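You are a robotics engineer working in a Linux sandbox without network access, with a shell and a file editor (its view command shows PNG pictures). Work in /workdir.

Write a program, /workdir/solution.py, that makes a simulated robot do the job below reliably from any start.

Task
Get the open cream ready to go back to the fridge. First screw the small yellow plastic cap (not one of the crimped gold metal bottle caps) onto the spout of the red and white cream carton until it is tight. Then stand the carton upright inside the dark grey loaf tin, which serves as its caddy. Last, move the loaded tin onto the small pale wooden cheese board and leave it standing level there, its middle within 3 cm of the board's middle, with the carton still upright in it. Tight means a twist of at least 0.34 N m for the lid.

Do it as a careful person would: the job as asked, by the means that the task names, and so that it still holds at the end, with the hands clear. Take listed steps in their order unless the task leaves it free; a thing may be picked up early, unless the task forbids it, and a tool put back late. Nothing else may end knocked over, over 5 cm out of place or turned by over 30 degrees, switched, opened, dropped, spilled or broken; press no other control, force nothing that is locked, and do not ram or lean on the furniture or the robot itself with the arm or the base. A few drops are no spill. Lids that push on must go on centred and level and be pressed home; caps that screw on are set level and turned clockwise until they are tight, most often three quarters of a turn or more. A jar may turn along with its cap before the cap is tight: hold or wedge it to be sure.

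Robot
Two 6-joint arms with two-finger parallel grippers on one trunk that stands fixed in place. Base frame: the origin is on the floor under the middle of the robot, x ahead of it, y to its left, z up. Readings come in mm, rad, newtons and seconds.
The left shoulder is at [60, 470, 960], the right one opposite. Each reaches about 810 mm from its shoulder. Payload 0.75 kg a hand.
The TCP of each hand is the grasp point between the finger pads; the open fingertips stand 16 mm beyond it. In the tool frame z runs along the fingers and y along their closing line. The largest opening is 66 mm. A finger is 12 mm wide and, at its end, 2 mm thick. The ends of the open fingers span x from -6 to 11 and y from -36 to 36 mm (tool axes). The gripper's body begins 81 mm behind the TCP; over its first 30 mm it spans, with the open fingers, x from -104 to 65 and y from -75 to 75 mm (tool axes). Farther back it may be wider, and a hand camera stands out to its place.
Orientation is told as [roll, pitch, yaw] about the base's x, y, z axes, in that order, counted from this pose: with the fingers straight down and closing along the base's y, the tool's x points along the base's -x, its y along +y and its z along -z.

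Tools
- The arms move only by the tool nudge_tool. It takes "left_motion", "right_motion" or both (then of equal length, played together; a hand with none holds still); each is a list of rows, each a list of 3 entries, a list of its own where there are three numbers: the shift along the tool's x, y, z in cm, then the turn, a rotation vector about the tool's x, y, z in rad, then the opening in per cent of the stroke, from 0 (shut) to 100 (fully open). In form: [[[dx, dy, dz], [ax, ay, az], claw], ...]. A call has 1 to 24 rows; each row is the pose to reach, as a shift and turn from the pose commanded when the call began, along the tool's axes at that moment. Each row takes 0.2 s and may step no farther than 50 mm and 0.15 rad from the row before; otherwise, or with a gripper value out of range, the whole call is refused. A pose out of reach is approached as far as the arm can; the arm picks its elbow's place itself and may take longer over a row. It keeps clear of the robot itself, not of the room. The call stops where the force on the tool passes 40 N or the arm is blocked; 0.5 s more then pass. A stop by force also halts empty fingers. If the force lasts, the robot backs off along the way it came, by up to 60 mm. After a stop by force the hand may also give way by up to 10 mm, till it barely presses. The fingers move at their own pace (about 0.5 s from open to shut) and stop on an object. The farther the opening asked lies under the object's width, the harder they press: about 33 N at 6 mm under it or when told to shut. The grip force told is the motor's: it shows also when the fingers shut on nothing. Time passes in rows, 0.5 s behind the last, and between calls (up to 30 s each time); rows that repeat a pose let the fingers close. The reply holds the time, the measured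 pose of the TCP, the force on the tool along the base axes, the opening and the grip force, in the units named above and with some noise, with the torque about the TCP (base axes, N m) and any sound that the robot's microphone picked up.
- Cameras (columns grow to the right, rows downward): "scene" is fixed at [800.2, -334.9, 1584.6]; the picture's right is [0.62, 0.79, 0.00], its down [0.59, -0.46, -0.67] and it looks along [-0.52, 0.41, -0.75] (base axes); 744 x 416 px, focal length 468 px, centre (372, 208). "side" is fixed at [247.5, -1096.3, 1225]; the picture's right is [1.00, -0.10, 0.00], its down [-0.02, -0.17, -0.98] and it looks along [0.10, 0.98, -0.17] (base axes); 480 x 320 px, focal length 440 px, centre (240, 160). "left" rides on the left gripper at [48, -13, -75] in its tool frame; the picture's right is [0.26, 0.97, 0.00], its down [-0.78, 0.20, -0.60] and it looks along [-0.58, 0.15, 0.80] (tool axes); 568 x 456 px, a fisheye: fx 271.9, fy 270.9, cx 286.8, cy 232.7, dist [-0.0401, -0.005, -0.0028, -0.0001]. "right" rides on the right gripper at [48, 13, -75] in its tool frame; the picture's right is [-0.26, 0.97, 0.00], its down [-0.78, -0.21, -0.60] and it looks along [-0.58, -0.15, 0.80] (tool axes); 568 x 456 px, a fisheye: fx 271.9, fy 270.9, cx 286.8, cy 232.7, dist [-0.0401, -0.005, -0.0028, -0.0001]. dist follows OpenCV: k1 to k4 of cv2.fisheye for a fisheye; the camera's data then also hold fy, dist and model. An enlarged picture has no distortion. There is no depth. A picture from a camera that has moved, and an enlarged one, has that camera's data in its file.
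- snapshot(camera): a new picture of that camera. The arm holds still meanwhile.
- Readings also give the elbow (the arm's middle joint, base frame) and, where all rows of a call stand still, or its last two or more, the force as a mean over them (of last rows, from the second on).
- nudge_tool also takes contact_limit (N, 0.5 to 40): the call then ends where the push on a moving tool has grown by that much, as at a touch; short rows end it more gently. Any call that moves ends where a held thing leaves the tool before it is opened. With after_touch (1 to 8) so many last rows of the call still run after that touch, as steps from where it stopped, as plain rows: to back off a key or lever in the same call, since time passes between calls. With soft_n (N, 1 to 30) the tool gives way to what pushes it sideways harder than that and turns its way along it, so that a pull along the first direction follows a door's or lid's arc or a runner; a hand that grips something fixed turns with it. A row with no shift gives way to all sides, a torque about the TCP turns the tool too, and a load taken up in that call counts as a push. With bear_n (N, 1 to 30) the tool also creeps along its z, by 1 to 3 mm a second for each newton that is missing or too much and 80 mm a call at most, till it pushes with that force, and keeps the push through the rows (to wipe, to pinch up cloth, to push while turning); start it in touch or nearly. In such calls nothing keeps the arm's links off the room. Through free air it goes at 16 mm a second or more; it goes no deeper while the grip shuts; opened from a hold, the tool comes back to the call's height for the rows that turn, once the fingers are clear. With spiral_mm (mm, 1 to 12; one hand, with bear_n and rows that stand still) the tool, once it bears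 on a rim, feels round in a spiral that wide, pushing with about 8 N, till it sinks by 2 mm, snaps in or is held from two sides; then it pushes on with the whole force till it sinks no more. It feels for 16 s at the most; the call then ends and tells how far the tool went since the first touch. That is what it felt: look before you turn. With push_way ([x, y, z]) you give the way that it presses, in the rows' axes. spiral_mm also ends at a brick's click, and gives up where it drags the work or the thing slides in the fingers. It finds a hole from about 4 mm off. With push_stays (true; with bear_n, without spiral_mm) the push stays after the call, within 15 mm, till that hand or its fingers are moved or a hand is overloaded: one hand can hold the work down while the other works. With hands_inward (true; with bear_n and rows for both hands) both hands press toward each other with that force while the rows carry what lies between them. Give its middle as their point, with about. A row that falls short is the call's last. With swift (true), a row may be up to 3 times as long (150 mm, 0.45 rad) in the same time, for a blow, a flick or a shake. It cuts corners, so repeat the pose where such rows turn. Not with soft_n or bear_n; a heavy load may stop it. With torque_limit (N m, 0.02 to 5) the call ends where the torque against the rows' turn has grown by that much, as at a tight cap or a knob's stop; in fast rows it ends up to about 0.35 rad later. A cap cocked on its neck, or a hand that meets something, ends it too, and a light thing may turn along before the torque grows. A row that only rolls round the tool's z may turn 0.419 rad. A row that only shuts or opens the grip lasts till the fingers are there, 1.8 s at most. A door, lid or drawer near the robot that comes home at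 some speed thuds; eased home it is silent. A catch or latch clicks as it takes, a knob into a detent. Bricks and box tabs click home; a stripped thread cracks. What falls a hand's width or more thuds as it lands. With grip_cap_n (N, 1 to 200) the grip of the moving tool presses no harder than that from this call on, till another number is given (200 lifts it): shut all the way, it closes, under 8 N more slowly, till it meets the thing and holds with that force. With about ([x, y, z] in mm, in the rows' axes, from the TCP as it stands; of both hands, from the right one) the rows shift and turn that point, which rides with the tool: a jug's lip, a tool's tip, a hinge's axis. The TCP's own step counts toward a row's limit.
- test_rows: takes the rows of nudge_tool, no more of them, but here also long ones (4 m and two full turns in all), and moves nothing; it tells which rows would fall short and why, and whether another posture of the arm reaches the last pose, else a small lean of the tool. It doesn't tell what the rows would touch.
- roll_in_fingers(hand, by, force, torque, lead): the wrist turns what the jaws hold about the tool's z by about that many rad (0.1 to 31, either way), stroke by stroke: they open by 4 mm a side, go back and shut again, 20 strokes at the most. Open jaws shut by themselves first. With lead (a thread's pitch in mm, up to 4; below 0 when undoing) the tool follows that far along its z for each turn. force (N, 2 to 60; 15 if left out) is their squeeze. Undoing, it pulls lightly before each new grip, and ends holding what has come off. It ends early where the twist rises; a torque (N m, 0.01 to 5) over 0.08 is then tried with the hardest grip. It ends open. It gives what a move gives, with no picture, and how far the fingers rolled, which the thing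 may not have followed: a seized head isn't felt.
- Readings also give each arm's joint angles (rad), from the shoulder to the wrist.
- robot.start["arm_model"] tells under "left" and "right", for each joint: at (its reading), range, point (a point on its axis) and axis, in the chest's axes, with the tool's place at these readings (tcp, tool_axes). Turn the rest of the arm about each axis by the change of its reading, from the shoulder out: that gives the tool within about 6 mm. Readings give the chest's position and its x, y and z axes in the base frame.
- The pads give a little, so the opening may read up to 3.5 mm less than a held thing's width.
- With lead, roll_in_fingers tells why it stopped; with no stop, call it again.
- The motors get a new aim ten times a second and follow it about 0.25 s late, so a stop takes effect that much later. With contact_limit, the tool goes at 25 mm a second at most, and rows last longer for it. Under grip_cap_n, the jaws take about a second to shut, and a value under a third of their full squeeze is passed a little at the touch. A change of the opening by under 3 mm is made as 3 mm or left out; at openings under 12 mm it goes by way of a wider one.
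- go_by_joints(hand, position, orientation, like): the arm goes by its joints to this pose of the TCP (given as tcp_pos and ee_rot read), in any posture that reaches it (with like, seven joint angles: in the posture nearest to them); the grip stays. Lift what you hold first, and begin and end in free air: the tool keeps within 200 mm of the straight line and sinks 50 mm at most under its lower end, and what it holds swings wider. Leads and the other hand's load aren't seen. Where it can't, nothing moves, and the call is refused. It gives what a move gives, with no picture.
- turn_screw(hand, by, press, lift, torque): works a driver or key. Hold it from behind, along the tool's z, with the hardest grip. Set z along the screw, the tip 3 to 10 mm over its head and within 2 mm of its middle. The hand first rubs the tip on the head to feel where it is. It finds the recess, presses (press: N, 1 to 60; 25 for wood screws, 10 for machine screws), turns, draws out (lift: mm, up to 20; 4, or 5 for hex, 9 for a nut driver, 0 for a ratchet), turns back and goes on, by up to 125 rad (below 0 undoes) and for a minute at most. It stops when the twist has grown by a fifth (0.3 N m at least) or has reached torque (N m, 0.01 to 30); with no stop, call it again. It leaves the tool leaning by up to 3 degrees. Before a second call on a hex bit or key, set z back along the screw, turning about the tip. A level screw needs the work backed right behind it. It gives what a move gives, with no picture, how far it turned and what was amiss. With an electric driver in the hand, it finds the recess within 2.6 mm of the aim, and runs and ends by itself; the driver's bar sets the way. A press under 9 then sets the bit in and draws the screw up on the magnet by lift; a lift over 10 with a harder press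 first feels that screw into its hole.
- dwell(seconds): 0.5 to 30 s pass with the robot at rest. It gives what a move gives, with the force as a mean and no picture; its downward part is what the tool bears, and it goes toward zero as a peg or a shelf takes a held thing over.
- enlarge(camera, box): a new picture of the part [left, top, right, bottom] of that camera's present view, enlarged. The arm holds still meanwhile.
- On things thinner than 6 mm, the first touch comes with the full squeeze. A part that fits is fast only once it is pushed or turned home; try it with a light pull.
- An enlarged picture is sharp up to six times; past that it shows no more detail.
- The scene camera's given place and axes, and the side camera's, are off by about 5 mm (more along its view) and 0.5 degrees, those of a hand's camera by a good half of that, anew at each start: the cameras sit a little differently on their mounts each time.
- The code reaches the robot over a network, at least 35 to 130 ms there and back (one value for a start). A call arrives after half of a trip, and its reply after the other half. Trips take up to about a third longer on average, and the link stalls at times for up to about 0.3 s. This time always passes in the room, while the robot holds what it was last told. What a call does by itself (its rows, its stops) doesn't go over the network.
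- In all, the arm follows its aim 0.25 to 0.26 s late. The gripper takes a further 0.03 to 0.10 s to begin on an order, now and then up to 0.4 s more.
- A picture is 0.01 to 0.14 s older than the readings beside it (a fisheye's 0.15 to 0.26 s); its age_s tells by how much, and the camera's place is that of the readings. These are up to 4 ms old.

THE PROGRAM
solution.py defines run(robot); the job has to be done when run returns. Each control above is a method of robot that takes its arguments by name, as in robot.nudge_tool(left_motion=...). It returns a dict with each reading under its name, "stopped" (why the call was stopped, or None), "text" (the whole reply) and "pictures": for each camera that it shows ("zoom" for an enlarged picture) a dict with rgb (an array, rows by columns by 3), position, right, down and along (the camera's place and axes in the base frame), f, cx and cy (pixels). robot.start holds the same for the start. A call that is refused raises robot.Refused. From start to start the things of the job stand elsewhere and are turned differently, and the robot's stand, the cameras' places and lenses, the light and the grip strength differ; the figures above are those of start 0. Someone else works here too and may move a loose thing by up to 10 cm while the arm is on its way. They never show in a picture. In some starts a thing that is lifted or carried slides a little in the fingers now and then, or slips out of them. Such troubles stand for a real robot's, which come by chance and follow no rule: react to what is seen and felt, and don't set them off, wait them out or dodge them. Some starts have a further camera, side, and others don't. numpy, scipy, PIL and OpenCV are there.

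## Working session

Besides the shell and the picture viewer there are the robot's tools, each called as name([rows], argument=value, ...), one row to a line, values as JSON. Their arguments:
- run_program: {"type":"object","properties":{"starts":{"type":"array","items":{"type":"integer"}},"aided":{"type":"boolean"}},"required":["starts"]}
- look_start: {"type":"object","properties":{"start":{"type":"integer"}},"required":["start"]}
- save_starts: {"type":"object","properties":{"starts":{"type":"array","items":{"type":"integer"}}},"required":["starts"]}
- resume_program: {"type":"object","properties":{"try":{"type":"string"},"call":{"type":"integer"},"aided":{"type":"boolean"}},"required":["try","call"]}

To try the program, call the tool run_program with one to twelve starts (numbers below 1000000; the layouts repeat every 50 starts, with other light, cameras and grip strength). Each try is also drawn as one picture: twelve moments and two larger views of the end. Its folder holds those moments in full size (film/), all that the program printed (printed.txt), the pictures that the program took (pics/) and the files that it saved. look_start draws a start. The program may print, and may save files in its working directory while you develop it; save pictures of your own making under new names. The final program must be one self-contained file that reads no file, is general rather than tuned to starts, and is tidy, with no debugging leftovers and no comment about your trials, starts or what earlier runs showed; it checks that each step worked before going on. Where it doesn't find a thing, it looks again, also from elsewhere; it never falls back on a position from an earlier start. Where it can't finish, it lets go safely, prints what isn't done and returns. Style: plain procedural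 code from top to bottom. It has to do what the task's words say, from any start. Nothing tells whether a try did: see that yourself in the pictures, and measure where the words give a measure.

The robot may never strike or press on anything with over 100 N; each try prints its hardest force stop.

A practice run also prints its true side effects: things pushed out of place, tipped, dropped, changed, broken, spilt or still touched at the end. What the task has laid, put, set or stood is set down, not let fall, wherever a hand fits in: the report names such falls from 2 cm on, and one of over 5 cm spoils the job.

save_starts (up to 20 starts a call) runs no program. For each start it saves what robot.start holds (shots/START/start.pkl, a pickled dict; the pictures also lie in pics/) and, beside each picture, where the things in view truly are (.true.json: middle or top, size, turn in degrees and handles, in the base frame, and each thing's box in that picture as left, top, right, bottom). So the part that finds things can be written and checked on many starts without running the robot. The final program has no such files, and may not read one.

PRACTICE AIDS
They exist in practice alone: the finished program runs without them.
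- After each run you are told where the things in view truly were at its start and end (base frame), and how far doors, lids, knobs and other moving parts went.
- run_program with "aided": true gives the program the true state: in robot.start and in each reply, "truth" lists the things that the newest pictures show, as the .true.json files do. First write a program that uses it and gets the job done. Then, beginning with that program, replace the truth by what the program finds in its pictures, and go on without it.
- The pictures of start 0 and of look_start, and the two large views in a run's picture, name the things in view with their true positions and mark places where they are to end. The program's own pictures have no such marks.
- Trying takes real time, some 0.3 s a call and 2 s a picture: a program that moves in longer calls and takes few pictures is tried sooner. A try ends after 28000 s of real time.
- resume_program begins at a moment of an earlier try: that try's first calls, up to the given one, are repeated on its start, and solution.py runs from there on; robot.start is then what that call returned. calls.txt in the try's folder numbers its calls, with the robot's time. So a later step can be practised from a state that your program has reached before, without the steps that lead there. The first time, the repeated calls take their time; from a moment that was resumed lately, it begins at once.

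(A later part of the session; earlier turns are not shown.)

```bash
cd /workdir; cat dev/p2_shapes.py; cat dev/p3_see.py
```

```text
# ---------------------------------------------------------------- shapes of the hand and of the things

def block(xs, ys, zs):
    """Points all over a box."""
    axes = [np.linspace(a, b, int(np.ceil((b - a) / 16)) + 1) for a, b in (xs, ys, zs)]
    points = np.stack(np.meshgrid(*axes), -1).reshape(-1, 3)
    return points[np.any((points == points.min(0)) | (points == points.max(0)), axis=1)]


HAND_BOXES = [((-22, 22), (-75, 75), (-98, -70)), ((-38, 30), (-36, 36), (-98, -85)), ((40, 62), (-25, 25), (-92, -70)),
              ((-38, 30), (-28, 28), (-220, -98))]
HAND_PARTS = [block(*box) for box in HAND_BOXES] + [block((-22, 22), (-22, 22), (-13, 13)) @ rot_y(0.44).T + [-90, 0, -118]]
HAND_BODY = np.vstack(HAND_PARTS)
FINGER = np.array([[x, y, z] for z, left, right, thick in ((16, -3, 9, 3), (6, -6, 11, 7), (-4, -9, 13, 11), (-14, -12, 15, 15),
                                                           (-28, -18, 20, 21), (-42, -25, 28, 26), (-56, -25, 25, 26))
                   for x in (left, (left + right) / 2, right) for y in ((16 - z) * 0.08, thick)])
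CARTON_HALF, CARTON_TOP, SPOUT_TOP = 27.0, 120.3, 132.2
CAP_RADIUS, CAP_HEIGHT = 13.5, 10.5
TIN_HALF, TIN_HEIGHT, TIN_FLOOR, TIN_SLOPE = np.array([125.0, 65.0]), 70.0, 4.0, 0.29
BOARD_HALF, BOARD_HEIGHT = np.array([100.0, 65.0]), 25.0
SIZE = {"cap": (CAP_RADIUS, CAP_RADIUS, CAP_HEIGHT), "carton": (28.5, 28.5, CARTON_TOP + 1),
        "tin": (*TIN_HALF, TIN_HEIGHT), "board": (*BOARD_HALF, BOARD_HEIGHT)}
BOXES = {name: [((-a, a), (-b, b), (0, top))] for name, (a, b, top) in SIZE.items()}
BOXES["carton"].append(((-14, 14), (-14, 14), (0, SPOUT_TOP + 3)))
BOXES["hand"] = HAND_BOXES + [((-115, -65), (-22, 22), (-140, -97)), ((-25, 28), (-58, 58), (-70, -25)),
                              ((-14, 16), (-46, 46), (-25, TIP))]


def finger_points(width):
    finger = FINGER + [0, width / 2, 0]
    return np.vstack([finger, finger * [1, -1, 1]])


def thing_points(name):
    points = np.vstack([block(*box) for box in BOXES[name]])
    if name == "cap":
        return np.vstack([circle_edge(CAP_RADIUS + 0.5, z, ANY)[:, :3] for z in (0, CAP_HEIGHT)])
    if name == "tin":
        points[:, :2] *= 1 - TIN_SLOPE * (TIN_HEIGHT - points[:, 2:]) / TIN_HALF
    return points


# ---------------------------------------------------------------- outlines of things
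# An outline has one row per point: position, direction of the edge, outward direction, and the kind of edge.

ANY, RED_ENDS, RED_BEGINS, BRIGHTENS, DARKENS, YELLOW_ENDS, GREY_ENDS = range(7)


def circle_edge(radius, z, kind, count=32):
    angle = (np.arange(count) + 0.5) * 2 * np.pi / count
    out = np.column_stack([np.cos(angle), np.sin(angle), 0 * angle])
    return np.column_stack([out * radius + z * UP, np.cross(UP, out), out, np.full(count, kind)])


def straight_edge(a, b, out, kind, count):
    a, b = np.array(a, float), np.array(b, float)
    rest = np.concatenate([(b - a) / np.linalg.norm(b - a), out, [kind]])
    return np.hstack([a + (b - a) * (np.arange(count)[:, None] + 0.5) / count, np.tile(rest, (count, 1))])


def box_edge(a, b, z, kind, along, across, corner):
    ends = [straight_edge([s * a, corner - b, z], [s * a, b - corner, z], [s, 0, 0], kind, across) for s in (1, -1)]
    sides = [straight_edge([corner - a, s * b, z], [a - corner, s * b, z], [0, s, 0], kind, along) for s in (1, -1)]
    return np.vstack(ends + sides)


def facing(edge, eye, upward=0.0):
    toward = eye - edge[:, :3]
    toward /= np.linalg.norm(toward, axis=1)[:, None]
    return np.sum(toward * edge[:, 6:9], axis=1) + upward * toward[:, 2]


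def cap_outline(eye):
    top, foot = circle_edge(12.8, 9.9, YELLOW_ENDS), circle_edge(CAP_RADIUS, 0.8, YELLOW_ENDS)
    return np.vstack([top[facing(top, eye) < 0], foot[facing(foot, eye) > 0]])


def cap_side_outline(eye):
    """The cap as seen from close by and nearly level with it."""
    top, foot = circle_edge(12.6, CAP_HEIGHT - 0.2, YELLOW_ENDS), circle_edge(CAP_RADIUS, 0.3, YELLOW_ENDS, 64)
    parts = [top[facing(top, eye) < 0], foot[facing(foot, eye) > 0]]
    for side in (1, -1):
        out = rot_z(np.arctan2(eye[1], eye[0]) + side * np.arccos(CAP_RADIUS / flat(eye)))[:, 0]
        parts.append(straight_edge(13.2 * out + 2 * UP, 13.2 * out + 8.5 * UP, out, YELLOW_ENDS, 8))
    return np.vstack(parts)


def carton_body(eye):
    top = box_edge(27.6, 27.6, CARTON_TOP, RED_ENDS, 12, 12, 2)
    foot = box_edge(CARTON_HALF, CARTON_HALF, 0, ANY, 8, 8, 2)
    parts = [top, foot[facing(foot, eye) > 0.1]]
    for sx in (1, -1):
        for sy in (1, -1):
            if max(sx * eye[0], sy * eye[1]) > CARTON_HALF + 12:
                x, y = sx * CARTON_HALF, sy * CARTON_HALF
                parts.append(straight_edge([x, y, 4], [x, y, 110], [0.7 * sx, 0.7 * sy, 0], ANY, 14))
    return np.vstack(parts)


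def flange_edge(eye, radius, z):
    """The part of the spout's flange that a cylinder of this radius and top leaves in view."""
    flange = circle_edge(16.45, 121.9, RED_BEGINS)
    sight = flange[:, :3] + (eye - flange[:, :3]) * (z - 121.9) / (eye[2] - 121.9)
    return flange[(np.hypot(sight[:, 0], sight[:, 1]) > radius + 1.5) & (facing(flange, eye) > -0.6) | (facing(flange, eye) > 0)]


def open_carton_outline(eye):
    return np.vstack([carton_body(eye), flange_edge(eye, 11.0, SPOUT_TOP),
                      circle_edge(11.0, SPOUT_TOP, DARKENS, 24), circle_edge(9.2, SPOUT_TOP, BRIGHTENS, 24)])


def carton_outline(eye):
    """What shows of the carton with or without its cap."""
    return np.vstack([carton_body(eye), flange_edge(eye, CAP_RADIUS, SPOUT_TOP + 1.2)])


def closed_carton_outline(eye):
    top = circle_edge(12.8, SPOUT_TOP + 1.2, YELLOW_ENDS)
    return np.vstack([carton_outline(eye), top[facing(top, eye) < 0]])


def tin_outline(eye):
    outer = box_edge(*TIN_HALF, 68.7, ANY, 24, 12, 14)
    outer[:, 9] = np.where(facing(outer, eye, -0.35) < 0, GREY_ENDS, ANY)
    return np.vstack([outer, box_edge(117, 57, TIN_HEIGHT, ANY, 24, 12, 10)])


def board_outline(eye):
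    upper, lower = box_edge(*BOARD_HALF, 20, ANY, 18, 12, 6), box_edge(*BOARD_HALF, 5, ANY, 18, 12, 6)
    return np.vstack([box_edge(95, 60, BOARD_HEIGHT, DARKENS, 18, 12, 4),
                      upper[facing(upper, eye, 1.0) > 0.3], lower[facing(lower, eye) > 0.2]])


def finger_outline(eye):
    parts = []
    for s in (1, -1):
        parts += [straight_edge([0, s * 32.65, TIP], [7, s * 32.65, TIP], [0, -0.3 * s, 1], BRIGHTENS, 6),
                  straight_edge([-1.6, s * 32.75, 14], [-19.9, s * 37.6, -38], [-1, -0.3 * s, 0], BRIGHTENS, 24),
                  straight_edge([8.85, s * 36.1, 13], [16, s * 50.85, -22], [0.5, s, 0], BRIGHTENS, 14)]
    return np.vstack(parts)


# ---------------------------------------------------------------- cameras

def make_view(picture):
    """A picture with its lens and its camera's pose; hidden pixels are NaN in 'image'."""
    u, _, v = np.linalg.svd(np.column_stack([picture["right"], picture["down"], picture["along"]]))
    return {"rgb": picture["rgb"], "image": cv2.GaussianBlur(picture["rgb"].astype(np.float32), (0, 0), 0.7),
            "pose": (np.array(picture["position"], float), u @ v),
            "focal": np.array([picture["f"], picture.get("fy", picture["f"])]),
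            "centre": np.array([picture["cx"], picture["cy"]]),
            "dist": picture["dist"] if picture.get("model") == "fisheye" else None}


def to_pixels(view, points):
    """Pixels of points given in the camera's own axes."""
    if view["dist"] is None:
        scale = 1 / np.maximum(points[..., 2], 1e-3)
    else:
        radius = np.hypot(points[..., 0], points[..., 1]) + 1e-9
        angle = np.arctan2(radius, points[..., 2])
        a2, k = np.minimum(angle ** 2, 2.2), view["dist"]
        scale = angle * (1 + a2 * (k[0] + a2 * (k[1] + a2 * (k[2] + a2 * k[3])))) / radius
    return view["centre"] + view["focal"] * points[..., :2] * scale[..., None]


def eye_pose(view, change=0.0):
    """The camera's real pose, as far as the errors of its arm or its stand are known."""
    offsets = view["owner"]["offsets"] + change
    if "hand" in view:
        return compose(true_pose(view["hand"], view["joints"], offsets), view["owner"]["mount"])
    return view["pose"][0] + offsets[:3], rot_about(offsets[3:]) @ view["pose"][1]


def project(view, points):
    p, R = eye_pose(view)
    return to_pixels(view, (np.asarray(points, float) - p) @ R)


def hide(view, points, rim=2):
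    """Blank out what lies behind a convex body."""
    mask = np.zeros(view["rgb"].shape[:2], np.uint8)
    pixels = np.round(np.clip(project(view, points), -3000, 3000)).astype(np.int32)
    cv2.fillConvexPoly(mask, cv2.convexHull(pixels), 1)
    view["image"][cv2.dilate(mask, np.ones((2 * rim + 1, 2 * rim + 1), np.uint8)) > 0] = np.nan


def hide_load(view, hand):
    for name, held in arms[hand]["held"].items():
        hide(view, placed(compose(hand_pose(hand), held), thing_points(name)), 3)


def hand_view(hand, picture=None):
    """A picture of the hand's camera with the fingers blanked out."""
    view = make_view(picture or state["robot"].snapshot(camera=hand)["pictures"][hand])
    view.update(owner=arms[hand], hand=hand, joints=read_joints(hand))
    rows, columns = np.indices(view["rgb"].shape[:2])
    view["image"][(np.hypot(columns - view["centre"][0], rows - view["centre"][1]) > 272) | (rows > 408)] = np.nan
    tip = np.array([[-2, -0.5, 16], [8.5, -0.5, 16], [8.5, 2.7, 16], [12.5, 10.5, -4], [16.5, 19, -23], [-11, 2, -12],
                    [-20, 4.5, -38], [-28, 6.5, -60], [22, 3.5, -28], [19, 24, -32]])
    root = np.array([[17, 17, -24], [22, 3.5, -28], [30, 4, -38], [29, 30, -42], [30, 4, -55], [-20, 4.5, -38],
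                     [-28, 6.5, -60], [0, 40, -60], [28, 60, -62]])
    for side in (1, -1):
        for part in (tip, root):
            hide(view, placed(hand_pose(hand), (part + [0, opening(hand) / 2, 0]) * [1, side, 1]))
    return view


def room_view(camera, picture=None):
    """A picture of a fixed camera with the arms blanked out."""
    view = make_view(picture or state["robot"].snapshot(camera=camera)["pictures"][camera])
    view["owner"] = cameras[camera]
    ball = block((-32, 32), (-32, 32), (-32, 32))
    for hand in arms:
        p, R = tool = hand_pose(hand)
        joints = [SHOULDER[hand], reading(hand, "elbow"), p - 200 * R[:, 2]]
        for a, b in zip(joints, joints[1:]):
            hide(view, np.vstack([a + ball, b + ball]))
        for part in HAND_PARTS + np.split(finger_points(opening(hand)), 2):
            hide(view, placed(tool, part))
        hide_load(view, hand)
    return view


# ---------------------------------------------------------------- fitting outlines to pictures

def edge_peaks(image, pixels, normals, kinds, reach):
    """The four best edges of the right kind along each normal: offsets, strengths, and which points are in view."""
    step = max(0.5, reach / 20)
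    offsets = np.arange(-reach - 2 * step, reach + 2.5 * step, step)
    grid = pixels[:, None] + offsets[None, :, None] * normals[:, None]
    along = normals[:, None, ::-1] * [-1, 1]
    colour = 12 + sum(cv2.remap(image, (grid + side * along).astype(np.float32), None, cv2.INTER_LINEAR,
                                borderValue=(np.nan,) * 3) for side in (-1.2, 0, 1.2)) / 3
    r, g, b = np.moveaxis(np.log(colour), 2, 0)
    cues = np.array([np.log(colour.sum(2)), r - g, r - b, 2 * g - r - b])
    light, red, warm, yellow = (cues[..., 2:] - cues[..., :-2]) / min(1.0, step)
    response = np.choose(kinds.astype(int)[:, None], [np.sqrt(light ** 2 + 2 * red ** 2 + 2 * warm ** 2), -red, red,
                                                      light, -light, -yellow, 2 * warm + 0.3 * np.abs(light)])
    response = np.maximum(response, 0)
    before, here, after = response[:, :-2], response[:, 1:-1], response[:, 2:]
    peaks = np.where((here > before) & (here >= after), here, 0)
    best = np.argsort(-peaks, axis=1)[:, :4]
    a, strength, c = (np.nan_to_num(np.take_along_axis(m, best, 1)) for m in (before, peaks, after))
    where = offsets[2:-2][best] + step * np.clip(0.5 * (a - c) / (a - 2 * strength + c - 1e-9), -0.5, 0.5)
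    weight = strength ** 2 / (strength ** 2 + 0.07 ** 2) * np.sqrt(strength / (strength[:, :1] + 1e-9))
    return where, weight, np.isfinite(here[:, here.shape[1] // 2])


def agreement(edge, match, seen):
    """How well an outline met edges, lengthwise or crosswise, whichever is worse; less if little of it is in view."""
    weights = seen * (1 - edge[:, 3:5].T ** 2)
    overall = match[seen].sum() / max(seen.sum(), 1)
    return float(np.min((weights @ match + 3 * overall) / (weights.sum(1) + 3)) * min(1.0, seen.mean() / 0.4))


def fit_outlines(view, outlines, place, size, tries=150):
    """Find the parameters (unit normal beforehand) at which the outlines lie on the picture's edges.

    place(x) gives each outline's pose in the camera's axes. Returns x, its covariance and each outline's score."""
    x, unit, reach = np.zeros(size), np.eye(size), None
    for _ in range(4):
        poses = place(x)
        edges = [outline(-R.T @ p) for outline, (p, R) in zip(outlines, poses)]

        def pixels_at(poses, column=None):
            return to_pixels(view, np.vstack([(e[:, :3] + (0.1 * e[:, column:column + 3] if column else 0)) @ R.T + p
                                              for e, (p, R) in zip(edges, poses)]))

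        pixels = pixels_at(poses)
        normals = (pixels_at(poses, 3) - pixels)[:, ::-1] * [1, -1]
        normals /= np.linalg.norm(normals, axis=1)[:, None] + 1e-12
        normals *= np.where(np.sum(normals * (pixels_at(poses, 6) - pixels), axis=1) < 0, -1, 1)[:, None]
        J = np.column_stack([100 * np.sum(normals * (pixels_at(place(x + 0.01 * e)) - pixels), axis=1) for e in unit])
        reach = max(3.0, reach / 2.7) if reach else float(np.clip(2.5 * np.percentile(np.linalg.norm(J, axis=1), 70), 6, 48))
        where, weight, seen = edge_peaks(view["image"], pixels, normals, np.concatenate([e[:, 9] for e in edges]), reach)
        steps = np.random.default_rng(0).normal(size=(tries, size))
        steps[0], tries = 0, 1
        for blur in np.geomspace(reach / 3, max(0.6, reach / 12), 8):
            miss = where - (steps @ J.T)[..., None]
            match = weight * np.exp(-0.5 * (miss / blur) ** 2)
            total = match.sum(2)
            stiffness = total / (total + 0.3) / (2 * blur) ** 2
            information = (J.T * stiffness[:, None]) @ J + unit
            pull = (stiffness * (match * miss).sum(2) / (total + 1e-9)) @ J - x - steps
            steps = steps + np.linalg.solve(information, pull[..., None])[..., 0]
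        best = np.argmax(match.max(2).sum(1) - np.sum((x + steps) ** 2, axis=1))
        x = x + steps[best]
    cuts = np.cumsum([len(e) for e in edges])[:-1]
    scores = [agreement(*part) for part in zip(edges, np.split(match[best].max(1), cuts), np.split(seen, cuts))]
    return x, np.linalg.inv(information[best]), scores


def calibrate_mount(hand, picture):
    """Find where the camera really sits on the hand from the open fingers in its picture."""
    view = make_view(picture)
    view["image"] += 60
    p, R = relative(read_pose(hand), view["pose"])

    def mount(x):
        return p + R @ (x[:3] * [2.0, 2.0, 4.5]), rot_about(0.004 * x[3:]) @ R

    x, _, [score] = fit_outlines(view, [finger_outline], lambda x: [relative(mount(x), ORIGIN)], 6)
    if score > arms[hand]["mount_score"]:
        arms[hand].update(mount=mount(x), mount_score=score)


def measure_load(view):
    """Find how the load really sits between the fingers of the hand that took this picture; return the fit's score."""
    arm = view["owner"]
    name, held = arm["load"], arm["held"]
    spread = np.array({"cap": [2.0, 0.5, 2.5, 0.0, 0.0, 0.0], "carton": [4.0, 1.5, 4.0, 0.02, 0.05, 0.02],
                       "tin": [4.0, 2.0, 4.0, 0.05, 0.06, 0.02]}[name])

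    def slid(x, pose):
        return compose((spread[:3] * x[:3], rot_about(spread[3:] * x[3:])), pose)

    def outline(eye):
        riders = {other: relative(held[name], pose) for other, pose in held.items() if other != name}
        return unhidden({"cap": cap_outline, "carton": carton_outline, "tin": tin_outline}[name](eye), ORIGIN, eye, riders)

    x, _, [score] = fit_outlines(view, [outline], lambda x: [relative(arm["mount"], slid(x, held[name]))], 6)
    if score > IN_HAND[name]:
        arm["held"] = {other: slid(x, pose) for other, pose in held.items()}
    return score


# ---------------------------------------------------------------- one joint estimate of the errors and the things' poses

def unhidden(edge, pose, eye, others):
    """Mark the points of an outline that lie behind other things, so that they are left out."""
    points, eye = placed(pose, edge[:, :3]), placed(pose, eye)
    blocked = np.zeros(len(edge), bool)
    for name, other in others.items():
        a, b, top = SIZE[name]
        rise = np.maximum(other[0][2] + top - points[:, 2], 0) / np.maximum(eye[2] - points[:, 2], 1)
        ray = (points + np.linspace(0, 1, 7)[:, None, None] * rise[:, None] * (eye - points) - other[0]) @ other[1]
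        taper = TIN_SLOPE * np.maximum(top - 8 - ray[..., 2], 0) * (name == "tin")
        within = (np.abs(ray[..., 0]) < a - taper) & (np.abs(ray[..., 1]) < b - taper)
        blocked |= (within != within[0]).any(0) | within[0] & (ray[0, :, 2] < 2)
    edge = edge.copy()
    edge[blocked, :3] += 1e5 * UP
    return edge


def moved_by(pose, change):
    return pose[0] + [change[0], change[1], 0.0], rot_z(change[2]) @ pose[1]


def standing():
    """The poses of the things that are known and in no hand."""
    return {name: thing["pose"] for name, thing in things.items()
            if thing["pose"] is not None and name not in (*arms["left"]["held"], *arms["right"]["held"])}


def pose_of(name):
    for hand, arm in arms.items():
        if name in arm["held"]:
            return compose(hand_pose(hand), arm["held"][name])
    return things[name]["pose"]


def board_covered():
    board, tin = pose_of("board"), pose_of("tin")
    return bool(board and tin and np.all(np.abs(relative(board, tin)[0][:2]) < [170, 105]))


def inside(p, name):
    return bool(np.all(np.abs((p - things[name]["pose"][0]) @ things[name]["pose"][1])[:2] < SIZE[name][:2]))


def level_at(name, p):
    """The height of what a thing at this place stands on."""
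    if name in ("cap", "carton") and "tin" in standing() and inside(p, "tin"):
        return things["tin"]["pose"][0][2] + TIN_FLOOR
    return TABLE + BOARD_HEIGHT * (name != "board" and "board" in standing() and inside(p, "board"))


def tie(covariance, name, owner, link, spread, turn):
    """From now on a thing's errors are those that it takes from an arm or camera by this link, and some of its own."""
    slots = things[name]["slots"]
    covariance[slots] = link @ covariance[owner["slots"]]
    covariance[:, slots] = covariance[:, owner["slots"]] @ link.T
    covariance[slots, slots] += np.array([spread, spread, turn]) ** 2


def link_of(pose_for, size):
    """How a pose's place and turn on the table follow the errors of an arm or camera."""
    p, R = pose_for(np.zeros(size))
    poses = [pose_for(1e-4 * e) for e in np.eye(size)]
    return np.array([[q[0] - p[0], q[1] - p[1], yaw_of((q, S @ R.T))] for q, S in poses]).T / 1e-4


def sight_link(view, name, pose):
    top = shifted(pose, SIZE[name][2] * UP)
    seen = relative(eye_pose(view), top)

    def pose_for(change):
        eye = eye_pose(view, change)
        p, R = compose(eye, seen)
        return eye[0] + (p - eye[0]) * (top[0][2] - eye[0][2]) / (p[2] - eye[0][2]), R

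    return link_of(pose_for, len(view["owner"]["slots"]))


def measure(view, names, guesses=None):
    """Fit things near their known poses, or near fresh guesses, together with the errors of the camera's pose."""
    owner, guesses = view["owner"], guesses or {}
    covariance = state["covariance"].copy()
    covariance[owner["slots"], owner["slots"]] += owner["drift"] ** 2
    for name in names:
        covariance[things[name]["slots"], things[name]["slots"]] += np.array([0.8, 0.8, 0.008]) ** 2
        if name in guesses:
            tie(covariance, name, owner, sight_link(view, name, guesses[name]), 7.0, 0.07)
    slots = np.concatenate([owner["slots"]] + [things[name]["slots"] for name in names])
    root, count = np.linalg.cholesky(covariance[np.ix_(slots, slots)]), len(owner["slots"])
    poses = [guesses.get(name, things[name]["pose"]) for name in names]

    def place(x):
        change = root @ x
        eye = eye_pose(view, change[:count])
        return [relative(eye, moved_by(pose, own)) for pose, own in zip(poses, change[count:].reshape(-1, 3))]

    def outline(name, pose):
        others = {other: at for other, at in standing().items() if other != name and other in ("carton", "tin")}
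        return lambda eye: unhidden(things[name]["outline"](eye), pose, eye, others)

    x, spread, scores = fit_outlines(view, [outline(*item) for item in zip(names, poses)], place, len(slots))
    gain = covariance[:, slots] @ np.linalg.inv(root).T
    return {"guesses": guesses, "change": gain @ x, "covariance": covariance - gain @ (np.eye(len(x)) - spread) @ gain.T,
            "score": dict(zip(names, scores))}


def accept(result):
    state["covariance"] = result["covariance"]
    for owner in [*arms.values(), *cameras.values()]:
        owner["offsets"] = owner["offsets"] + result["change"][owner["slots"]]
    for name, thing in things.items():
        pose = result["guesses"].get(name, thing["pose"])
        thing["pose"] = pose and moved_by(pose, result["change"][thing["slots"]])


def arm_covariance(hand):
    """Beforehand the joints' zero points may be off by degrees, but the TCP by little while the fingers point down."""
    covariance = np.diag(np.append(np.radians([1.3, 1.3, 1.3, 3.0, 2.4, 3.0]), [6.0, 6.0, 5.0]) ** 2)
    q = inverse(hand, at_height(0.3 * SHOULDER[hand], 980) + [340, 0, 0], DOWN)
    J = np.hstack([jacobian(hand, q), np.eye(3)])
    return covariance - covariance @ J.T @ np.linalg.solve(J @ covariance @ J.T + 6.0 ** 2 * np.eye(3), J @ covariance)


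def set_up(robot):
    state.update(robot=robot, reply=robot.start, cap="off")
    blocks = []

    def slots(covariance):
        blocks.append(covariance)
        return sum(len(block) for block in blocks[:-1]) + np.arange(len(covariance))

    for hand in SHOULDER:
        picture = robot.start["pictures"][hand]
        arms[hand] = {"claw": 100.0, "load": None, "held": {}, "weight": 0.0, "offsets": np.zeros(9), "slots": slots(arm_covariance(hand)),
                      "drift": np.array([0.001, 0.001, 0.001, 0.003, 0.003, 0.003, 1.2, 1.2, 1.2]),
                      "mount": relative(read_pose(hand), make_view(picture)["pose"]), "mount_score": 0.5}
        forget_aim(hand)
        calibrate_mount(hand, picture)
    for camera in ("scene", "side"):
        if camera in robot.start["pictures"]:
            along = make_view(robot.start["pictures"][camera])["pose"][1][:, 2]
            cameras[camera] = {"offsets": np.zeros(6), "drift": np.array([1.0, 1.0, 1.0, 0.0, 0.0, 0.0]), "slots": slots(
                block_diag(5.0 ** 2 * np.eye(3) + 9.0 ** 2 * np.outer(along, along), 0.009 ** 2 * np.eye(3)))}
    for name, outline in (("cap", cap_outline), ("carton", open_carton_outline), ("tin", tin_outline), ("board", board_outline)):
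        things[name] = {"outline": outline, "pose": None, "slots": slots(np.eye(3))}
    state["covariance"] = block_diag(*blocks)
```

```bash
cd /workdir; cat dev/p4_find.py; cat dev/sum.py; cat dev/x10.py; cat dev/ed.py; cat dev/t30.py; cat dev/t31.py; cat dev/lg.py
```

```text
# ---------------------------------------------------------------- searching a picture for a thing

FOUND = {"cap": 0.55, "carton": 0.35, "tin": 0.5, "board": 0.48}
IN_HAND = {"cap": 0.3, "carton": 0.28, "tin": 0.28}
STILL_THERE = {"cap": 0.5, "carton": 0.3, "tin": 0.45, "board": 0.42}
CELL = 2.5
GRID = np.stack(np.meshgrid(np.arange(200, 800, CELL), np.arange(-520, 520, CELL), indexing="ij"), -1)


def colour_cues(image):
    r, g, b = np.moveaxis(np.log(image + 12), -1, 0)
    return {"red": r - g, "grey": b - r, "yellow": 2 * g - r - b, "light": np.log(image.sum(-1) + 36)}


def slopes(cue, soft):
    """The cue's gradient, with all strong edges counting alike."""
    smooth = cv2.GaussianBlur(cue, (7, 7), 1.0)
    gradient = np.nan_to_num(np.array(np.gradient(smooth)))
    return gradient / np.sqrt(np.sum(gradient ** 2, axis=0) + soft ** 2)


def stamp(points, values):
    """A small image with these values at these points around its middle."""
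    half = int(np.abs(points[:, :2]).max() / CELL) + 4
    kernel = np.zeros((2 * half + 1, 2 * half + 1), np.float32)
    np.add.at(kernel, tuple(np.round(points[:, :2] / CELL + half).astype(int).T), values / len(points))
    return cv2.GaussianBlur(kernel, (0, 0), 0.7)


def rim_match(cue, soft, rim, turns, both_ways):
    """How well a rim at which the cue falls off fits at each place, and at which turn.

    With both_ways the worse of its ends and its sides counts, so that the grain of wood does not pass for it."""
    gradient, ends, scores = slopes(cue, soft).astype(np.float32), np.abs(rim[:, 6]) > 0.7, []
    for turn in turns:
        points, out = rim[:, :3] @ rot_z(turn).T, rim[:, 6:9] @ rot_z(turn).T
        scores.append(np.min([-sum(cv2.filter2D(gradient[k], -1, stamp(points[part], out[part, k]), borderType=cv2.BORDER_CONSTANT)
                                   for k in (0, 1)) for part in ((ends, ~ends) if both_ways else (ends | ~ends,))], axis=0))
    return np.max(scores, axis=0), turns[np.argmax(scores, axis=0)]


def candidates(view, name, level, count):
    """Poses at which the rim of the thing's top and its colour match the picture, seen from above."""
    carton_rim = np.vstack([box_edge(27.6, 27.6, 0, ANY, 14, 14, 2), circle_edge(16.5, 0, ANY, 40) * [1, 1, 1, 1, 1, 1, -1, -1, 1, 1]])
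    top, rim, turns, cues = {
        "cap": (8.0, circle_edge(CAP_RADIUS, 0, ANY), [0.0], [("yellow", 0.05, False)]),
        "carton": (CARTON_TOP, carton_rim, np.arange(0, 90, 7.5), [("red", 0.05, False)]),
        "tin": (TIN_HEIGHT - 1, box_edge(*TIN_HALF, 0, ANY, 80, 40, 10), np.arange(0, 180, 4.5), [("grey", 0.02, False)]),
        "board": (BOARD_HEIGHT - 2, box_edge(*(BOARD_HALF - 2.5), 0, ANY, 70, 45, 4), np.arange(0, 180, 4.5),
                  [("yellow", 0.012, False), ("light", 0.02, True)])}[name]
    pixels = project(view, np.dstack([GRID, np.full(GRID.shape[:2], level + top)])).astype(np.float32)
    colours = colour_cues(cv2.remap(view["image"], pixels, None, cv2.INTER_LINEAR, borderValue=(np.nan,) * 3))
    found = []
    for colour, soft, both_ways in cues:
        best, turn = rim_match(colours[colour], soft, rim, np.radians(turns), both_ways)
        best[(GRID[..., 0] < 290) | (GRID[..., 0] > 720) | (np.abs(GRID[..., 1]) > 440)] = -1
        for _ in range(count):
            cell = np.unravel_index(np.argmax(best), best.shape)
            found.append((float(best[cell]), (at_height(GRID[cell], level), rot_z(turn[cell]))))
            best[np.linalg.norm(GRID - GRID[cell], axis=2) < 15] = -1
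    return found


def colour_of(view, name, pose, size):
    """Median colour cues on a ring about the middle of the thing's top; size 1 is its rim."""
    a, b, top = SIZE[name]
    pixels = project(view, placed(pose, box_edge(size * a, size * b, top, ANY, 12, 12, 0)[:, :3])).astype(np.float32)
    colours = cv2.remap(view["image"], pixels[None], None, cv2.INTER_LINEAR, borderValue=(np.nan,) * 3)[0]
    colours = colours[np.isfinite(colours[:, 0])]
    return colour_cues(np.median(colours, axis=0) if len(colours) > 4 else np.full(3, np.nan))


def has_its_colour(view, name, pose):
    cues = colour_of(view, name, pose, 0.8 if name == "carton" else 0.55)
    if name == "cap":
        return cues["red"] > -0.07 and cues["yellow"] > 0.1
    if name == "carton":
        return cues["red"] > 0.2
    if name == "tin":
        return cues["grey"] > -0.5 and cues["yellow"] < 0.1
    return cues["yellow"] > 0.06 or cues["light"] > 6.55


def search(view, name):
    """Look all over a picture for a thing; tell whether it was found."""
    best, found = 0.0, None
    for level in [TABLE] + [TABLE + BOARD_HEIGHT] * (name != "board" and things[name]["pose"] is not None):
        for match, (p, R) in candidates(view, name, level, 4):
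            pose = (at_height(p, level_at(name, p)), R)
            if match > 0.25 and abs(pose[0][2] - level) < 6 and has_its_colour(view, name, pose):
                result = measure(view, [name], {name: pose})
                if result["score"][name] > FOUND[name] and match + 2 * result["score"][name] > best:
                    best, found = match + 2 * result["score"][name], result
    if found:
        accept(found)
    return found is not None


def see(view, wanted, also=()):
    """Measure things in a picture where they are expected, and search it for the wanted ones that are not there."""
    names = [name for name in (*wanted, *also) if name in standing() and not (name == "board" and name in also and board_covered())]
    while names:
        result = measure(view, names)
        for name in [name for name in wanted if name in names]:
            freer = measure(view, names, {**result["guesses"], name: things[name]["pose"]})
            if freer["score"][name] > max(result["score"][name] + 0.05, FOUND[name]):
                result = freer
        good = [name for name in names if result["score"][name] > STILL_THERE[name]]
        if good == names:
            accept(result)
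            break
        names = good
    return [name for name in wanted if name in names or search(view, name)]
import sys,glob,re
import numpy as np
def nums(s): return [float(x) for x in re.findall(r'-?\d+\.?\d*',s)]
for d in sorted(glob.glob(f'runs/{sys.argv[1]}*'),key=lambda d:int(d.split('start')[1])):
    out=[]; fmax=0
    for l in open(d+'/trace.txt'):
        l=l.rstrip(); m=re.match(r'\[(\d+) #(\d+)\] (.*)',l)
        if not m: out.append(l[:150]); continue
        n,t=m.group(2),m.group(3).strip()
        if ' F [' in t: fmax=max(fmax,np.linalg.norm(nums(t.split(' F ')[1].split(']')[0])))
        if t.startswith('close on'): out.append(f'#{n} take {t.split()[2]}')
        elif t.startswith('cap from spout'): v=nums(t); out.append(f'({v[0]:.1f},{v[1]:.1f} q{v[4]})')
        elif t.startswith('load'):
            v=nums(t)
            if np.linalg.norm(v[1:4])>4.5 or np.linalg.norm(v[4:7])>3 or v[0]<{'cap':.35,'carton':.31,'tin':.28}[t.split()[1]]: out.append(f'#{n} {t.split()[1]} q{v[0]} d{[round(x) for x in v[1:4]]} r{[round(x) for x in v[4:7]]}')
        elif t.startswith(('TROUBLE','STOPPED','hangs','NOTE')): out.append(f'#{n} '+t[:70])
        elif t.startswith('seen'):
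            for name,e in re.findall(r'(\w+) \[[^\]]*\] -?\d+ q[\d.]+ e(\[[^\]]*\])',t):
                if np.linalg.norm(nums(e))>9 and int(n)>14: out.append(f'#{n} {name} err {e}')
    print(d[5:],f'Fmax {fmax:.0f}:','; '.join(out).replace(', ',','))


def sweep(hand, shift):
    """Swing the TCP to and fro by the wrist while it creeps across a place this far aside."""
    arm, wrist = arms[hand], np.array([0, 0, 0, 1, 1, 0])
    change = np.linalg.solve(jacobian(hand, read_joints(hand))[:2, 3:5], shift[:2])
    middle = arm["aim"] - arm["way"] * JOINT_PLAY * wrist + np.pad(change, (3, 1))
    arm["way"] = arm["way"] * (1 - wrist)
    play(hand, [middle + np.pad([0.05 * np.sin(3 * np.pi * t), np.copysign(0.017, change[1]) * t], (3, 1))
                for t in np.linspace(-1, 1, 23)[1:]] + [middle, middle])


def run(robot):
    restore(robot, '026_start13', 37)
    spout = things["carton"]["pose"][0] + SPOUT_TOP * UP
    R = screwing_pose(spout, FIRST_ROLL)
    travel("left", (spout + 45 * UP - 22 * R[:, 0], R))
    spout = find_spout()
    on_rim = spout - R @ arms["left"]["held"]["cap"][0]
    for aside in ((0, 3), (0, -3), (3, 0), (-3, 0), (2.5, 2.5), (-2.5, -2.5), (2.5, -2.5), (-2.5, 2.5)):
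        p = on_rim + R[:, :2] @ aside
        go("left", (p + 20 * UP, R), (p + 8 * UP, R), pace=8)
        offset = cap_from_spout(pose_of("cap")[0][2] - spout[2])
        say('held cap', aside)
        show('left', f'hover'); tell('cap', 'carton')
        sink("left", offset[2] + 3.5)
        for _ in range(3):
            offset = cap_from_spout(-2.0)
            show('left', f'sunk'); tell('cap', 'carton')
            if offset[2] < SEATED: break
            sweep("left", -offset)
def sub(f,a,b,n=1):
    s=open(f).read(); assert s.count(a)>=1,(f,a); open(f,'w').write(s.replace(a,b) if n==0 else s.replace(a,b,n))
def cut(f,a,b,new):
    "replace from the text a up to (not including) the text b"
    s=open(f).read(); i=s.index(a); j=s.index(b,i+1) if b else len(s); open(f,'w').write(s[:i]+new+s[j:])
import sys; sys.path.insert(0,'/workdir'); sys.path.insert(0,'/workdir/dev')
from ov import *
np.set_printoptions(precision=1,suppress=True,linewidth=200)
for run in sys.argv[1:]:
    L=getlog(run)
    for i,e in enumerate(L):
        if 'left the tool' in str(e['r'].get('stopped')):
            print(run,e['n'],e['r']['stopped'][:200], '|',[l for l in e['r']['text'].split('\n') if 'sound' in l or 'thud' in l])
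            h='right' if 'right_motion' in e['kw'] else 'left'
            pr=[x['r'] for x in L[:i] if 'left_opening' in x['r']][-1]; S.state['reply']=pr; p0,R0=S.read_pose(h)
            print('  from',p0,'open',pr[h+'_opening'],pr[h+'_grasp_force'],'to',e['r'][h+'_tcp_pos'],e['r'][h+'_opening'],e['r'][h+'_grasp_force'])
            print('  rows',[tuple(int(v) for v in R0@(10*np.array(r[0]))) for r in e['kw'][h+'_motion']])
            for x in L[i-1:i+3]:
                t=S.truth_of(x['r'],'carton')
                if t: print('  ',x['n'],t['centre'],t['yaw'],t['tilt'])
import sys,re,glob
import numpy as np
np.set_printoptions(precision=1,suppress=True,linewidth=200)
def nums(s): return [float(x) for x in re.findall(r'-?\d+\.?\d*',s)]
for d in sorted(glob.glob(f'runs/{sys.argv[1]}*')):
    Ls=open(d+'/trace.txt').read().split('\n'); out=''; last=None
    for a,b in zip(Ls,Ls[1:]):
        tag=None
        if 'hover' in a: tag='hover'
        elif '] sunk' in a: tag='sunk'
        elif 'cap from spout' in a and last=='sunk': tag='tw'
        elif 'held cap' in a: out+='\n  held '+a.split('held cap')[1].strip()+' '; last=None
        if tag:
            last=tag
            m=re.search(r'cap (\[.*?\]) y\S+ t(\d+) carton (\[.*?\]) y\S+ t(\d+)',b)
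            if m:
                c,k=np.array(nums(m.group(1))),np.array(nums(m.group(3)))
                be=np.arctan2(k[1]-470,k[0]-60); e=c-k; rad=e[0]*np.cos(be)+e[1]*np.sin(be); tan=-e[0]*np.sin(be)+e[1]*np.cos(be)
                out+=f'{tag} r{rad:.1f} t{tan:.1f} z{e[2]-71.4:.0f} tilt{m.group(2)}/{m.group(4)} | '
    print(d[9:],out)
import sys,glob,os; sys.path.insert(0,'/workdir')
from tools import *
def rundir(n=None):
    if n is None: return max(glob.glob('/workdir/runs/*'),key=lambda d:os.path.getmtime(d+'/printed.txt') if os.path.exists(d+'/printed.txt') else 0)
    return sorted(glob.glob(f'/workdir/runs/{n}*'))[0]
def getlog(n=None):
    L=pickle.load(open(rundir(n)+'/log.pkl','rb'))
    for e in L:
        for p in e['r']['pictures'].values(): p['rgb']=cv2.imdecode(p['rgb'],1)
    return L
```

```bash
cd /workdir; python3 dev/t30.py 026_start2 026_start18 026_start13 026_start15 027_start2 2>&1 | cut -c1-420; python3 dev/sum.py 026 | cut -c1-600
```

```text
026_start2 78 stopped in row 9 (right hand): the held thing left the tool; the commanded pose is now the measured one | []
  from [341.1 128.7 953.5] open 53.7 13.8 to [341.8, 82.9, 1043.5] 7.8 0.0
  rows [(1, 0, 14), (2, 0, 31), (2, -1, 48), (3, -1, 65), (4, -2, 82), (4, -2, 91), (4, -13, 86), (1, -31, 86), (1, -50, 85), (1, -69, 85), (1, -88, 85), (5, -109, 85), (5, -128, 85), (5, -147, 85), (4, -167, 83), (4, -187, 83), (4, -206, 83), (4, -225, 82), (4, -235, 82), (4, -235, 82), (3, -230, 77)]
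   77 [371.0, 121.0, 933.0] 119.0 1
   78 [411.0, 29.0, 888.0] -71.0 91
   79 [411.0, 29.0, 888.0] -71.0 91
   80 [411.0, 29.0, 888.0] -71.0 91
026_start18 82 stopped in row 8 (right hand): the held thing left the tool; the commanded pose is now the measured one | ['heard: thud, thud']
  from [348.   78.6 959. ] open 53.7 15.7 to [347.2, 50.6, 1042.7] 24.1 0.1
  rows [(0, 1, 15), (0, 0, 31), (0, 0, 47), (0, 0, 63), (0, 0, 79), (1, -1, 86), (-1, -12, 81), (-1, -32, 82), (-1, -52, 82), (-1, -72, 82), (-1, -91, 82), (-1, -111, 83), (-2, -131, 83), (-2, -151, 83), (-2, -170, 83), (-2, -190, 84), (0, -212, 84), (0, -231, 84), (0, -241, 84), (0, -241, 84), (0, -236, 80)]
   81 [347.0, 94.0, 936.0] -132.0 1
   82 [310.0, 198.0, 32.0] -18.0 91
   83 [327.0, 192.0, 28.0] 65.0 91
   84 [327.0, 192.0, 28.0] 65.0 91
026_start13 207 stopped in row 7 (right hand): the held thing left the tool; the commanded pose is now the measured one | []
  from [308.4  83.7 958.9] open 53.5 13.1 to [310.4, 77.9, 1047.7] 34.7 0.1
  rows [(1, 0, 18), (1, 0, 37), (2, 0, 57), (3, -1, 76), (3, -1, 86), (6, -13, 82), (6, -32, 82), (7, -51, 81), (8, -70, 81), (9, -89, 81), (10, -108, 80), (11, -127, 80), (12, -146, 80), (13, -165, 80), (14, -184, 79), (15, -204, 77), (15, -214, 77), (15, -214, 77), (15, -209, 73)]
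   206 [330.0, 81.0, 941.0] 16.0 1
   207 [331.0, 81.0, 926.0] 17.0 0
   208 [331.0, 81.0, 926.0] 17.0 0
   209 [331.0, 81.0, 926.0] 17.0 0
026_start15 76 stopped in row 6 (right hand): the held thing left the tool; the commanded pose is now the measured one | []
  from [370.  105.  956.8] open 53.6 15.2 to [369.3, 103.7, 1038.1] 21.4 0.1
  rows [(1, 0, 13), (0, 0, 29), (0, 0, 44), (0, -1, 60), (0, -1, 75), (0, -1, 83), (0, -13, 80), (0, -32, 80), (-1, -52, 81), (0, -73, 81), (0, -93, 81), (-2, -112, 82), (-3, -132, 82), (-4, -152, 80), (-5, -162, 80), (-5, -162, 80), (-6, -157, 74)]
   75 [354.0, 135.0, 935.0] 112.0 2
   76 [359.0, 130.0, 926.0] 104.0 0
   77 [359.0, 130.0, 926.0] 104.0 0
   78 [359.0, 130.0, 926.0] 104.0 0
027_start2 78 stopped in row 15 (right hand): the held thing left the tool; the commanded pose is now the measured one | []
  from [340.6 129.2 954.3] open 53.7 13.4 to [343.2, 123.9, 1042.9] 36.2 0.1
  rows [(0, 1, 9), (1, 0, 16), (1, 0, 23), (2, 0, 30), (2, 0, 37), (2, 0, 44), (2, 0, 51), (3, -1, 59), (3, -1, 66), (3, -1, 73), (3, -1, 80), (4, -2, 87), (4, -2, 90), (4, -7, 86), (3, -13, 85), (1, -19, 85), (1, -26, 85), (1, -32, 85), (1, -39, 85), (1, -46, 85), (1, -52, 85), (1, -59, 85), (1, -66, 85), (1, -73, 85)]
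   77 [370.0, 122.0, 933.0] 119.0 1
   78 [373.0, 119.0, 926.0] 119.0 0
026_start0 Fmax 22: #15 take carton; #30 take carton; #43 take cap; (2.3,5.5 q0.28); (-0.5,6.0 q0.39); (-1.2,-3.5 q0.31); (1.2,-6.6 q0.42); #84 carton q0.6 d[-4,0,3] r[0,1,0]; #102 take tin; #105 tin q0.25 d[0,0,0] r[0,0,0]; #107 hangs from rim [ 395.2 -134.6  896.6]; #121 take tin; #124 tin q0.21 d[0,0,0] r[0,0,0]; #127 tin q0.2 d[0,0,0] r[0,0,0]; #130 tin q0.17 d[0,0,0] r[0,0,0]; #133 tin q0.29 d[5,0,6] r[1,3,-1]; #136 tin q0.35 d[4,2,2] r[-1,3,-1]
026_start2 Fmax 22: #13 take carton; #28 take carton; #36 take cap; (1.4,4.9 q0.3); (0.8,4.8 q0.39); (-2.2,6.5 q0.49); (0.1,-4.7 q0.33); (0.6,-7.4 q0.48); #78 STOPPED stopped in row 9 (right hand): the held thing left the tool; t; #78 TROUBLE the carton is not in the right hand; #104 TROUBLE the carton was not found; #128 TROUBLE the carton was not found; #152 TROUBLE the carton was not found; #176 TROUBLE the carton was not found; #200 TROUBLE the carton was not found; #224 TROUBLE the carton was not found; #248 TROUBLE the carton was not found; #272 TROUBLE the carton was not found
026_start3 Fmax 18: #13 take carton; #28 take carton; #36 take cap; (1.6,8.2 q0.41); (-1.5,8.2 q0.33); (0.5,9.0 q0.37); (-0.5,-4.1 q0.35); (0.2,-6.3 q0.5); #91 take tin
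026_start9 Fmax 20: #16 take tin; #31 take carton; #45 carton err [5.5 7.4]; #46 take carton; #54 take cap; (2.6,3.3 q0.5); (-0.2,2.9 q0.41); (-1.1,-5.2 q0.4); (0.5,-7.3 q0.58); #92 carton q0.58 d[-4,1,1] r[0,-1,0]; #109 take tin; #112 tin q0.64 d[2,1,0] r[0,0,-3]
026_start12 Fmax 26: #13 take carton; #28 take carton; #36 take cap; (-1.1,4.8 q0.28); (0.3,5.6 q0.27); (-1.9,-4.2 q0.47); (0.5,-6.5 q0.41); #88 take tin; #91 tin q0.33 d[5,-2,0] r[0,3,2]; #94 tin q0.23 d[0,0,0] r[0,0,0]; #96 STOPPED stopped in row 5 (left hand): the force on the tool passed its; #100 STOPPED stopped in row 4 (left hand): the force on the tool passed its; #101 STOPPED stopped in row 7 (left hand): the force on the tool passed its; #105 STOPPED stopped in row 6 (left hand): the force on the tool passed its; #106 STOPPED stopped in row 8 (left hand): the force on the tool passed
026_start13 Fmax 20: #13 take carton; #28 take carton; #36 take cap; (2.5,7.7 q0.38); (-0.3,7.5 q0.38); (-1.7,-0.2 q0.36); (1.5,5.3 q0.33); (0.2,6.4 q0.37); (-1.9,1.0 q0.23); (1.7,5.6 q0.45); (-0.2,6.7 q0.4); (3.1,1.6 q0.32); (1.9,8.3 q0.33); (-0.0,8.4 q0.46); (-1.2,0.1 q0.27); (1.3,9.1 q0.46); (1.0,7.5 q0.33); (-0.1,8.5 q0.36); (-1.5,-2.2 q0.31); (2.9,7.7 q0.45); (1.3,8.6 q0.32); (0.5,8.9 q0.25); (-2.0,1.4 q0.35); #142 TROUBLE the cap does not take the thread; #163 take carton; #171 take cap; (2.1,5.8 q0.46); (0.4,4.5 q0.47); (-0.7,-4.4 q0.34); (0.0,-6.4 q0.44); #207 STOPPED stopped in row 7 
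026_start14 Fmax 19: #13 take carton; #16 carton q0.34 d[0,1,6] r[0,0,0]; #28 take carton; #36 take cap; (1.7,5.0 q0.46); (-0.8,5.7 q0.48); (-1.7,6.4 q0.48); (0.4,-5.0 q0.39); (0.7,-7.1 q0.52); #92 take tin; #95 tin q0.22 d[0,0,0] r[0,0,0]; #95 hangs from rim [ 360.9 -137.3  866.6]; #108 take tin
026_start15 Fmax 23: #13 take carton; #28 take carton; #36 take cap; (1.2,3.9 q0.43); (1.0,4.1 q0.43); (-0.5,4.8 q0.4); (-0.2,-4.8 q0.37); (0.4,-7.2 q0.54); #76 STOPPED stopped in row 6 (right hand): the held thing left the tool; t; #76 TROUBLE the carton is not in the right hand; #86 take carton; #107 take tin; #110 tin q0.13 d[0,0,0] r[0,0,0]; #113 tin q0.13 d[0,0,0] r[0,0,0]; #116 tin q0.13 d[0,0,0] r[0,0,0]; #119 tin q0.22 d[0,0,0] r[0,0,0]; #122 tin q0.15 d[0,0,0] r[0,0,0]; #125 tin q0.1 d[0,0,0] r[0,0,0]
026_start16 Fmax 22: #13 take carton; #28 take carton; #36 take cap; (0.8,4.3 q0.39); (0.2,5.2 q0.36); (-6.0,-0.5 q0.53); (1.5,1.2 q0.5); (0.9,1.2 q0.46); (0.3,1.7 q0.51); (-2.4,-0.8 q0.4); (3.6,6.2 q0.55); (-0.9,5.5 q0.35); (0.1,6.2 q0.31); (-0.7,-4.0 q0.39); (0.4,-4.8 q0.68); #123 take cap; (0.7,-7.4 q0.5); #158 take tin; #161 tin q0.24 d[0,0,0] r[0,0,0]; #164 tin q0.23 d[0,0,0] r[0,0,0]; #167 tin q0.25 d[0,0,0] r[0,0,0]; #170 tin q0.25 d[0,0,0] r[0,0,0]; #173 tin q0.24 d[0,0,0] r[0,0,0]; #176 tin q0.24 d[0,0,0] r[0,0,0]; #179 tin q0.2 d[0,0,0] r[0,0,0]
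026_start17 Fmax 25: #13 take carton; #28 take carton; #36 take cap; (1.6,4.6 q0.38); (-1.1,4.8 q0.38); (-2.2,5.1 q0.39); (0.8,1.8 q0.33); (1.4,7.3 q0.35); (-0.1,7.7 q0.38); (-0.5,-4.4 q0.35); (0.5,-7.6 q0.51); #96 carton q0.56 d[-6,2,4] r[-1,0,-1]; #111 take tin; #114 tin q0.12 d[0,0,0] r[0,0,0]; #117 tin q0.13 d[0,0,0] r[0,0,0]; #120 tin q0.14 d[0,0,0] r[0,0,0]; #123 tin q0.12 d[0,0,0] r[0,0,0]; #126 tin q0.15 d[0,0,0] r[0,0,0]; #129 tin q0.13 d[0,0,0] r[0,0,0]; #132 tin q0.14 d[0,0,0] r[0,0,0]; #135 tin q0.19 d[0,0,0] r[0,0,0]; #139 tin q0.15 d[0,0,0] r[0,0,0]; #151 board err [12.2  3.3]
026_start18 Fmax 19: #13 take carton; #28 take carton; #36 take cap; (-0.4,5.7 q0.35); (-1.8,-1.4 q0.41); (1.3,6.3 q0.39); (-0.3,6.7 q0.4); (-0.2,-4.1 q0.43); (0.3,-6.9 q0.36); #82 STOPPED stopped in row 8 (right hand): the held thing left the tool; t; #82 TROUBLE the carton is not in the right hand; #108 TROUBLE the carton was not found; #132 TROUBLE the carton was not found; #156 TROUBLE the carton was not found; #180 TROUBLE the carton was not found; #204 TROUBLE the carton was not found; #228 TROUBLE the carton was not found; #252 TROUBLE the carton was not found; #276 TROUBLE the carton w
026_start19 Fmax 21: #32 TROUBLE the board was not found; #55 TROUBLE the board was not found; #78 TROUBLE the board was not found; #101 TROUBLE the board was not found; #124 TROUBLE the board was not found; #147 TROUBLE the board was not found; #166 take cap; #174 TROUBLE there is no room to take the carton from above; #179 TROUBLE there is no room to take the carton from above; #181 TROUBLE there is no room to take the carton from above
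```

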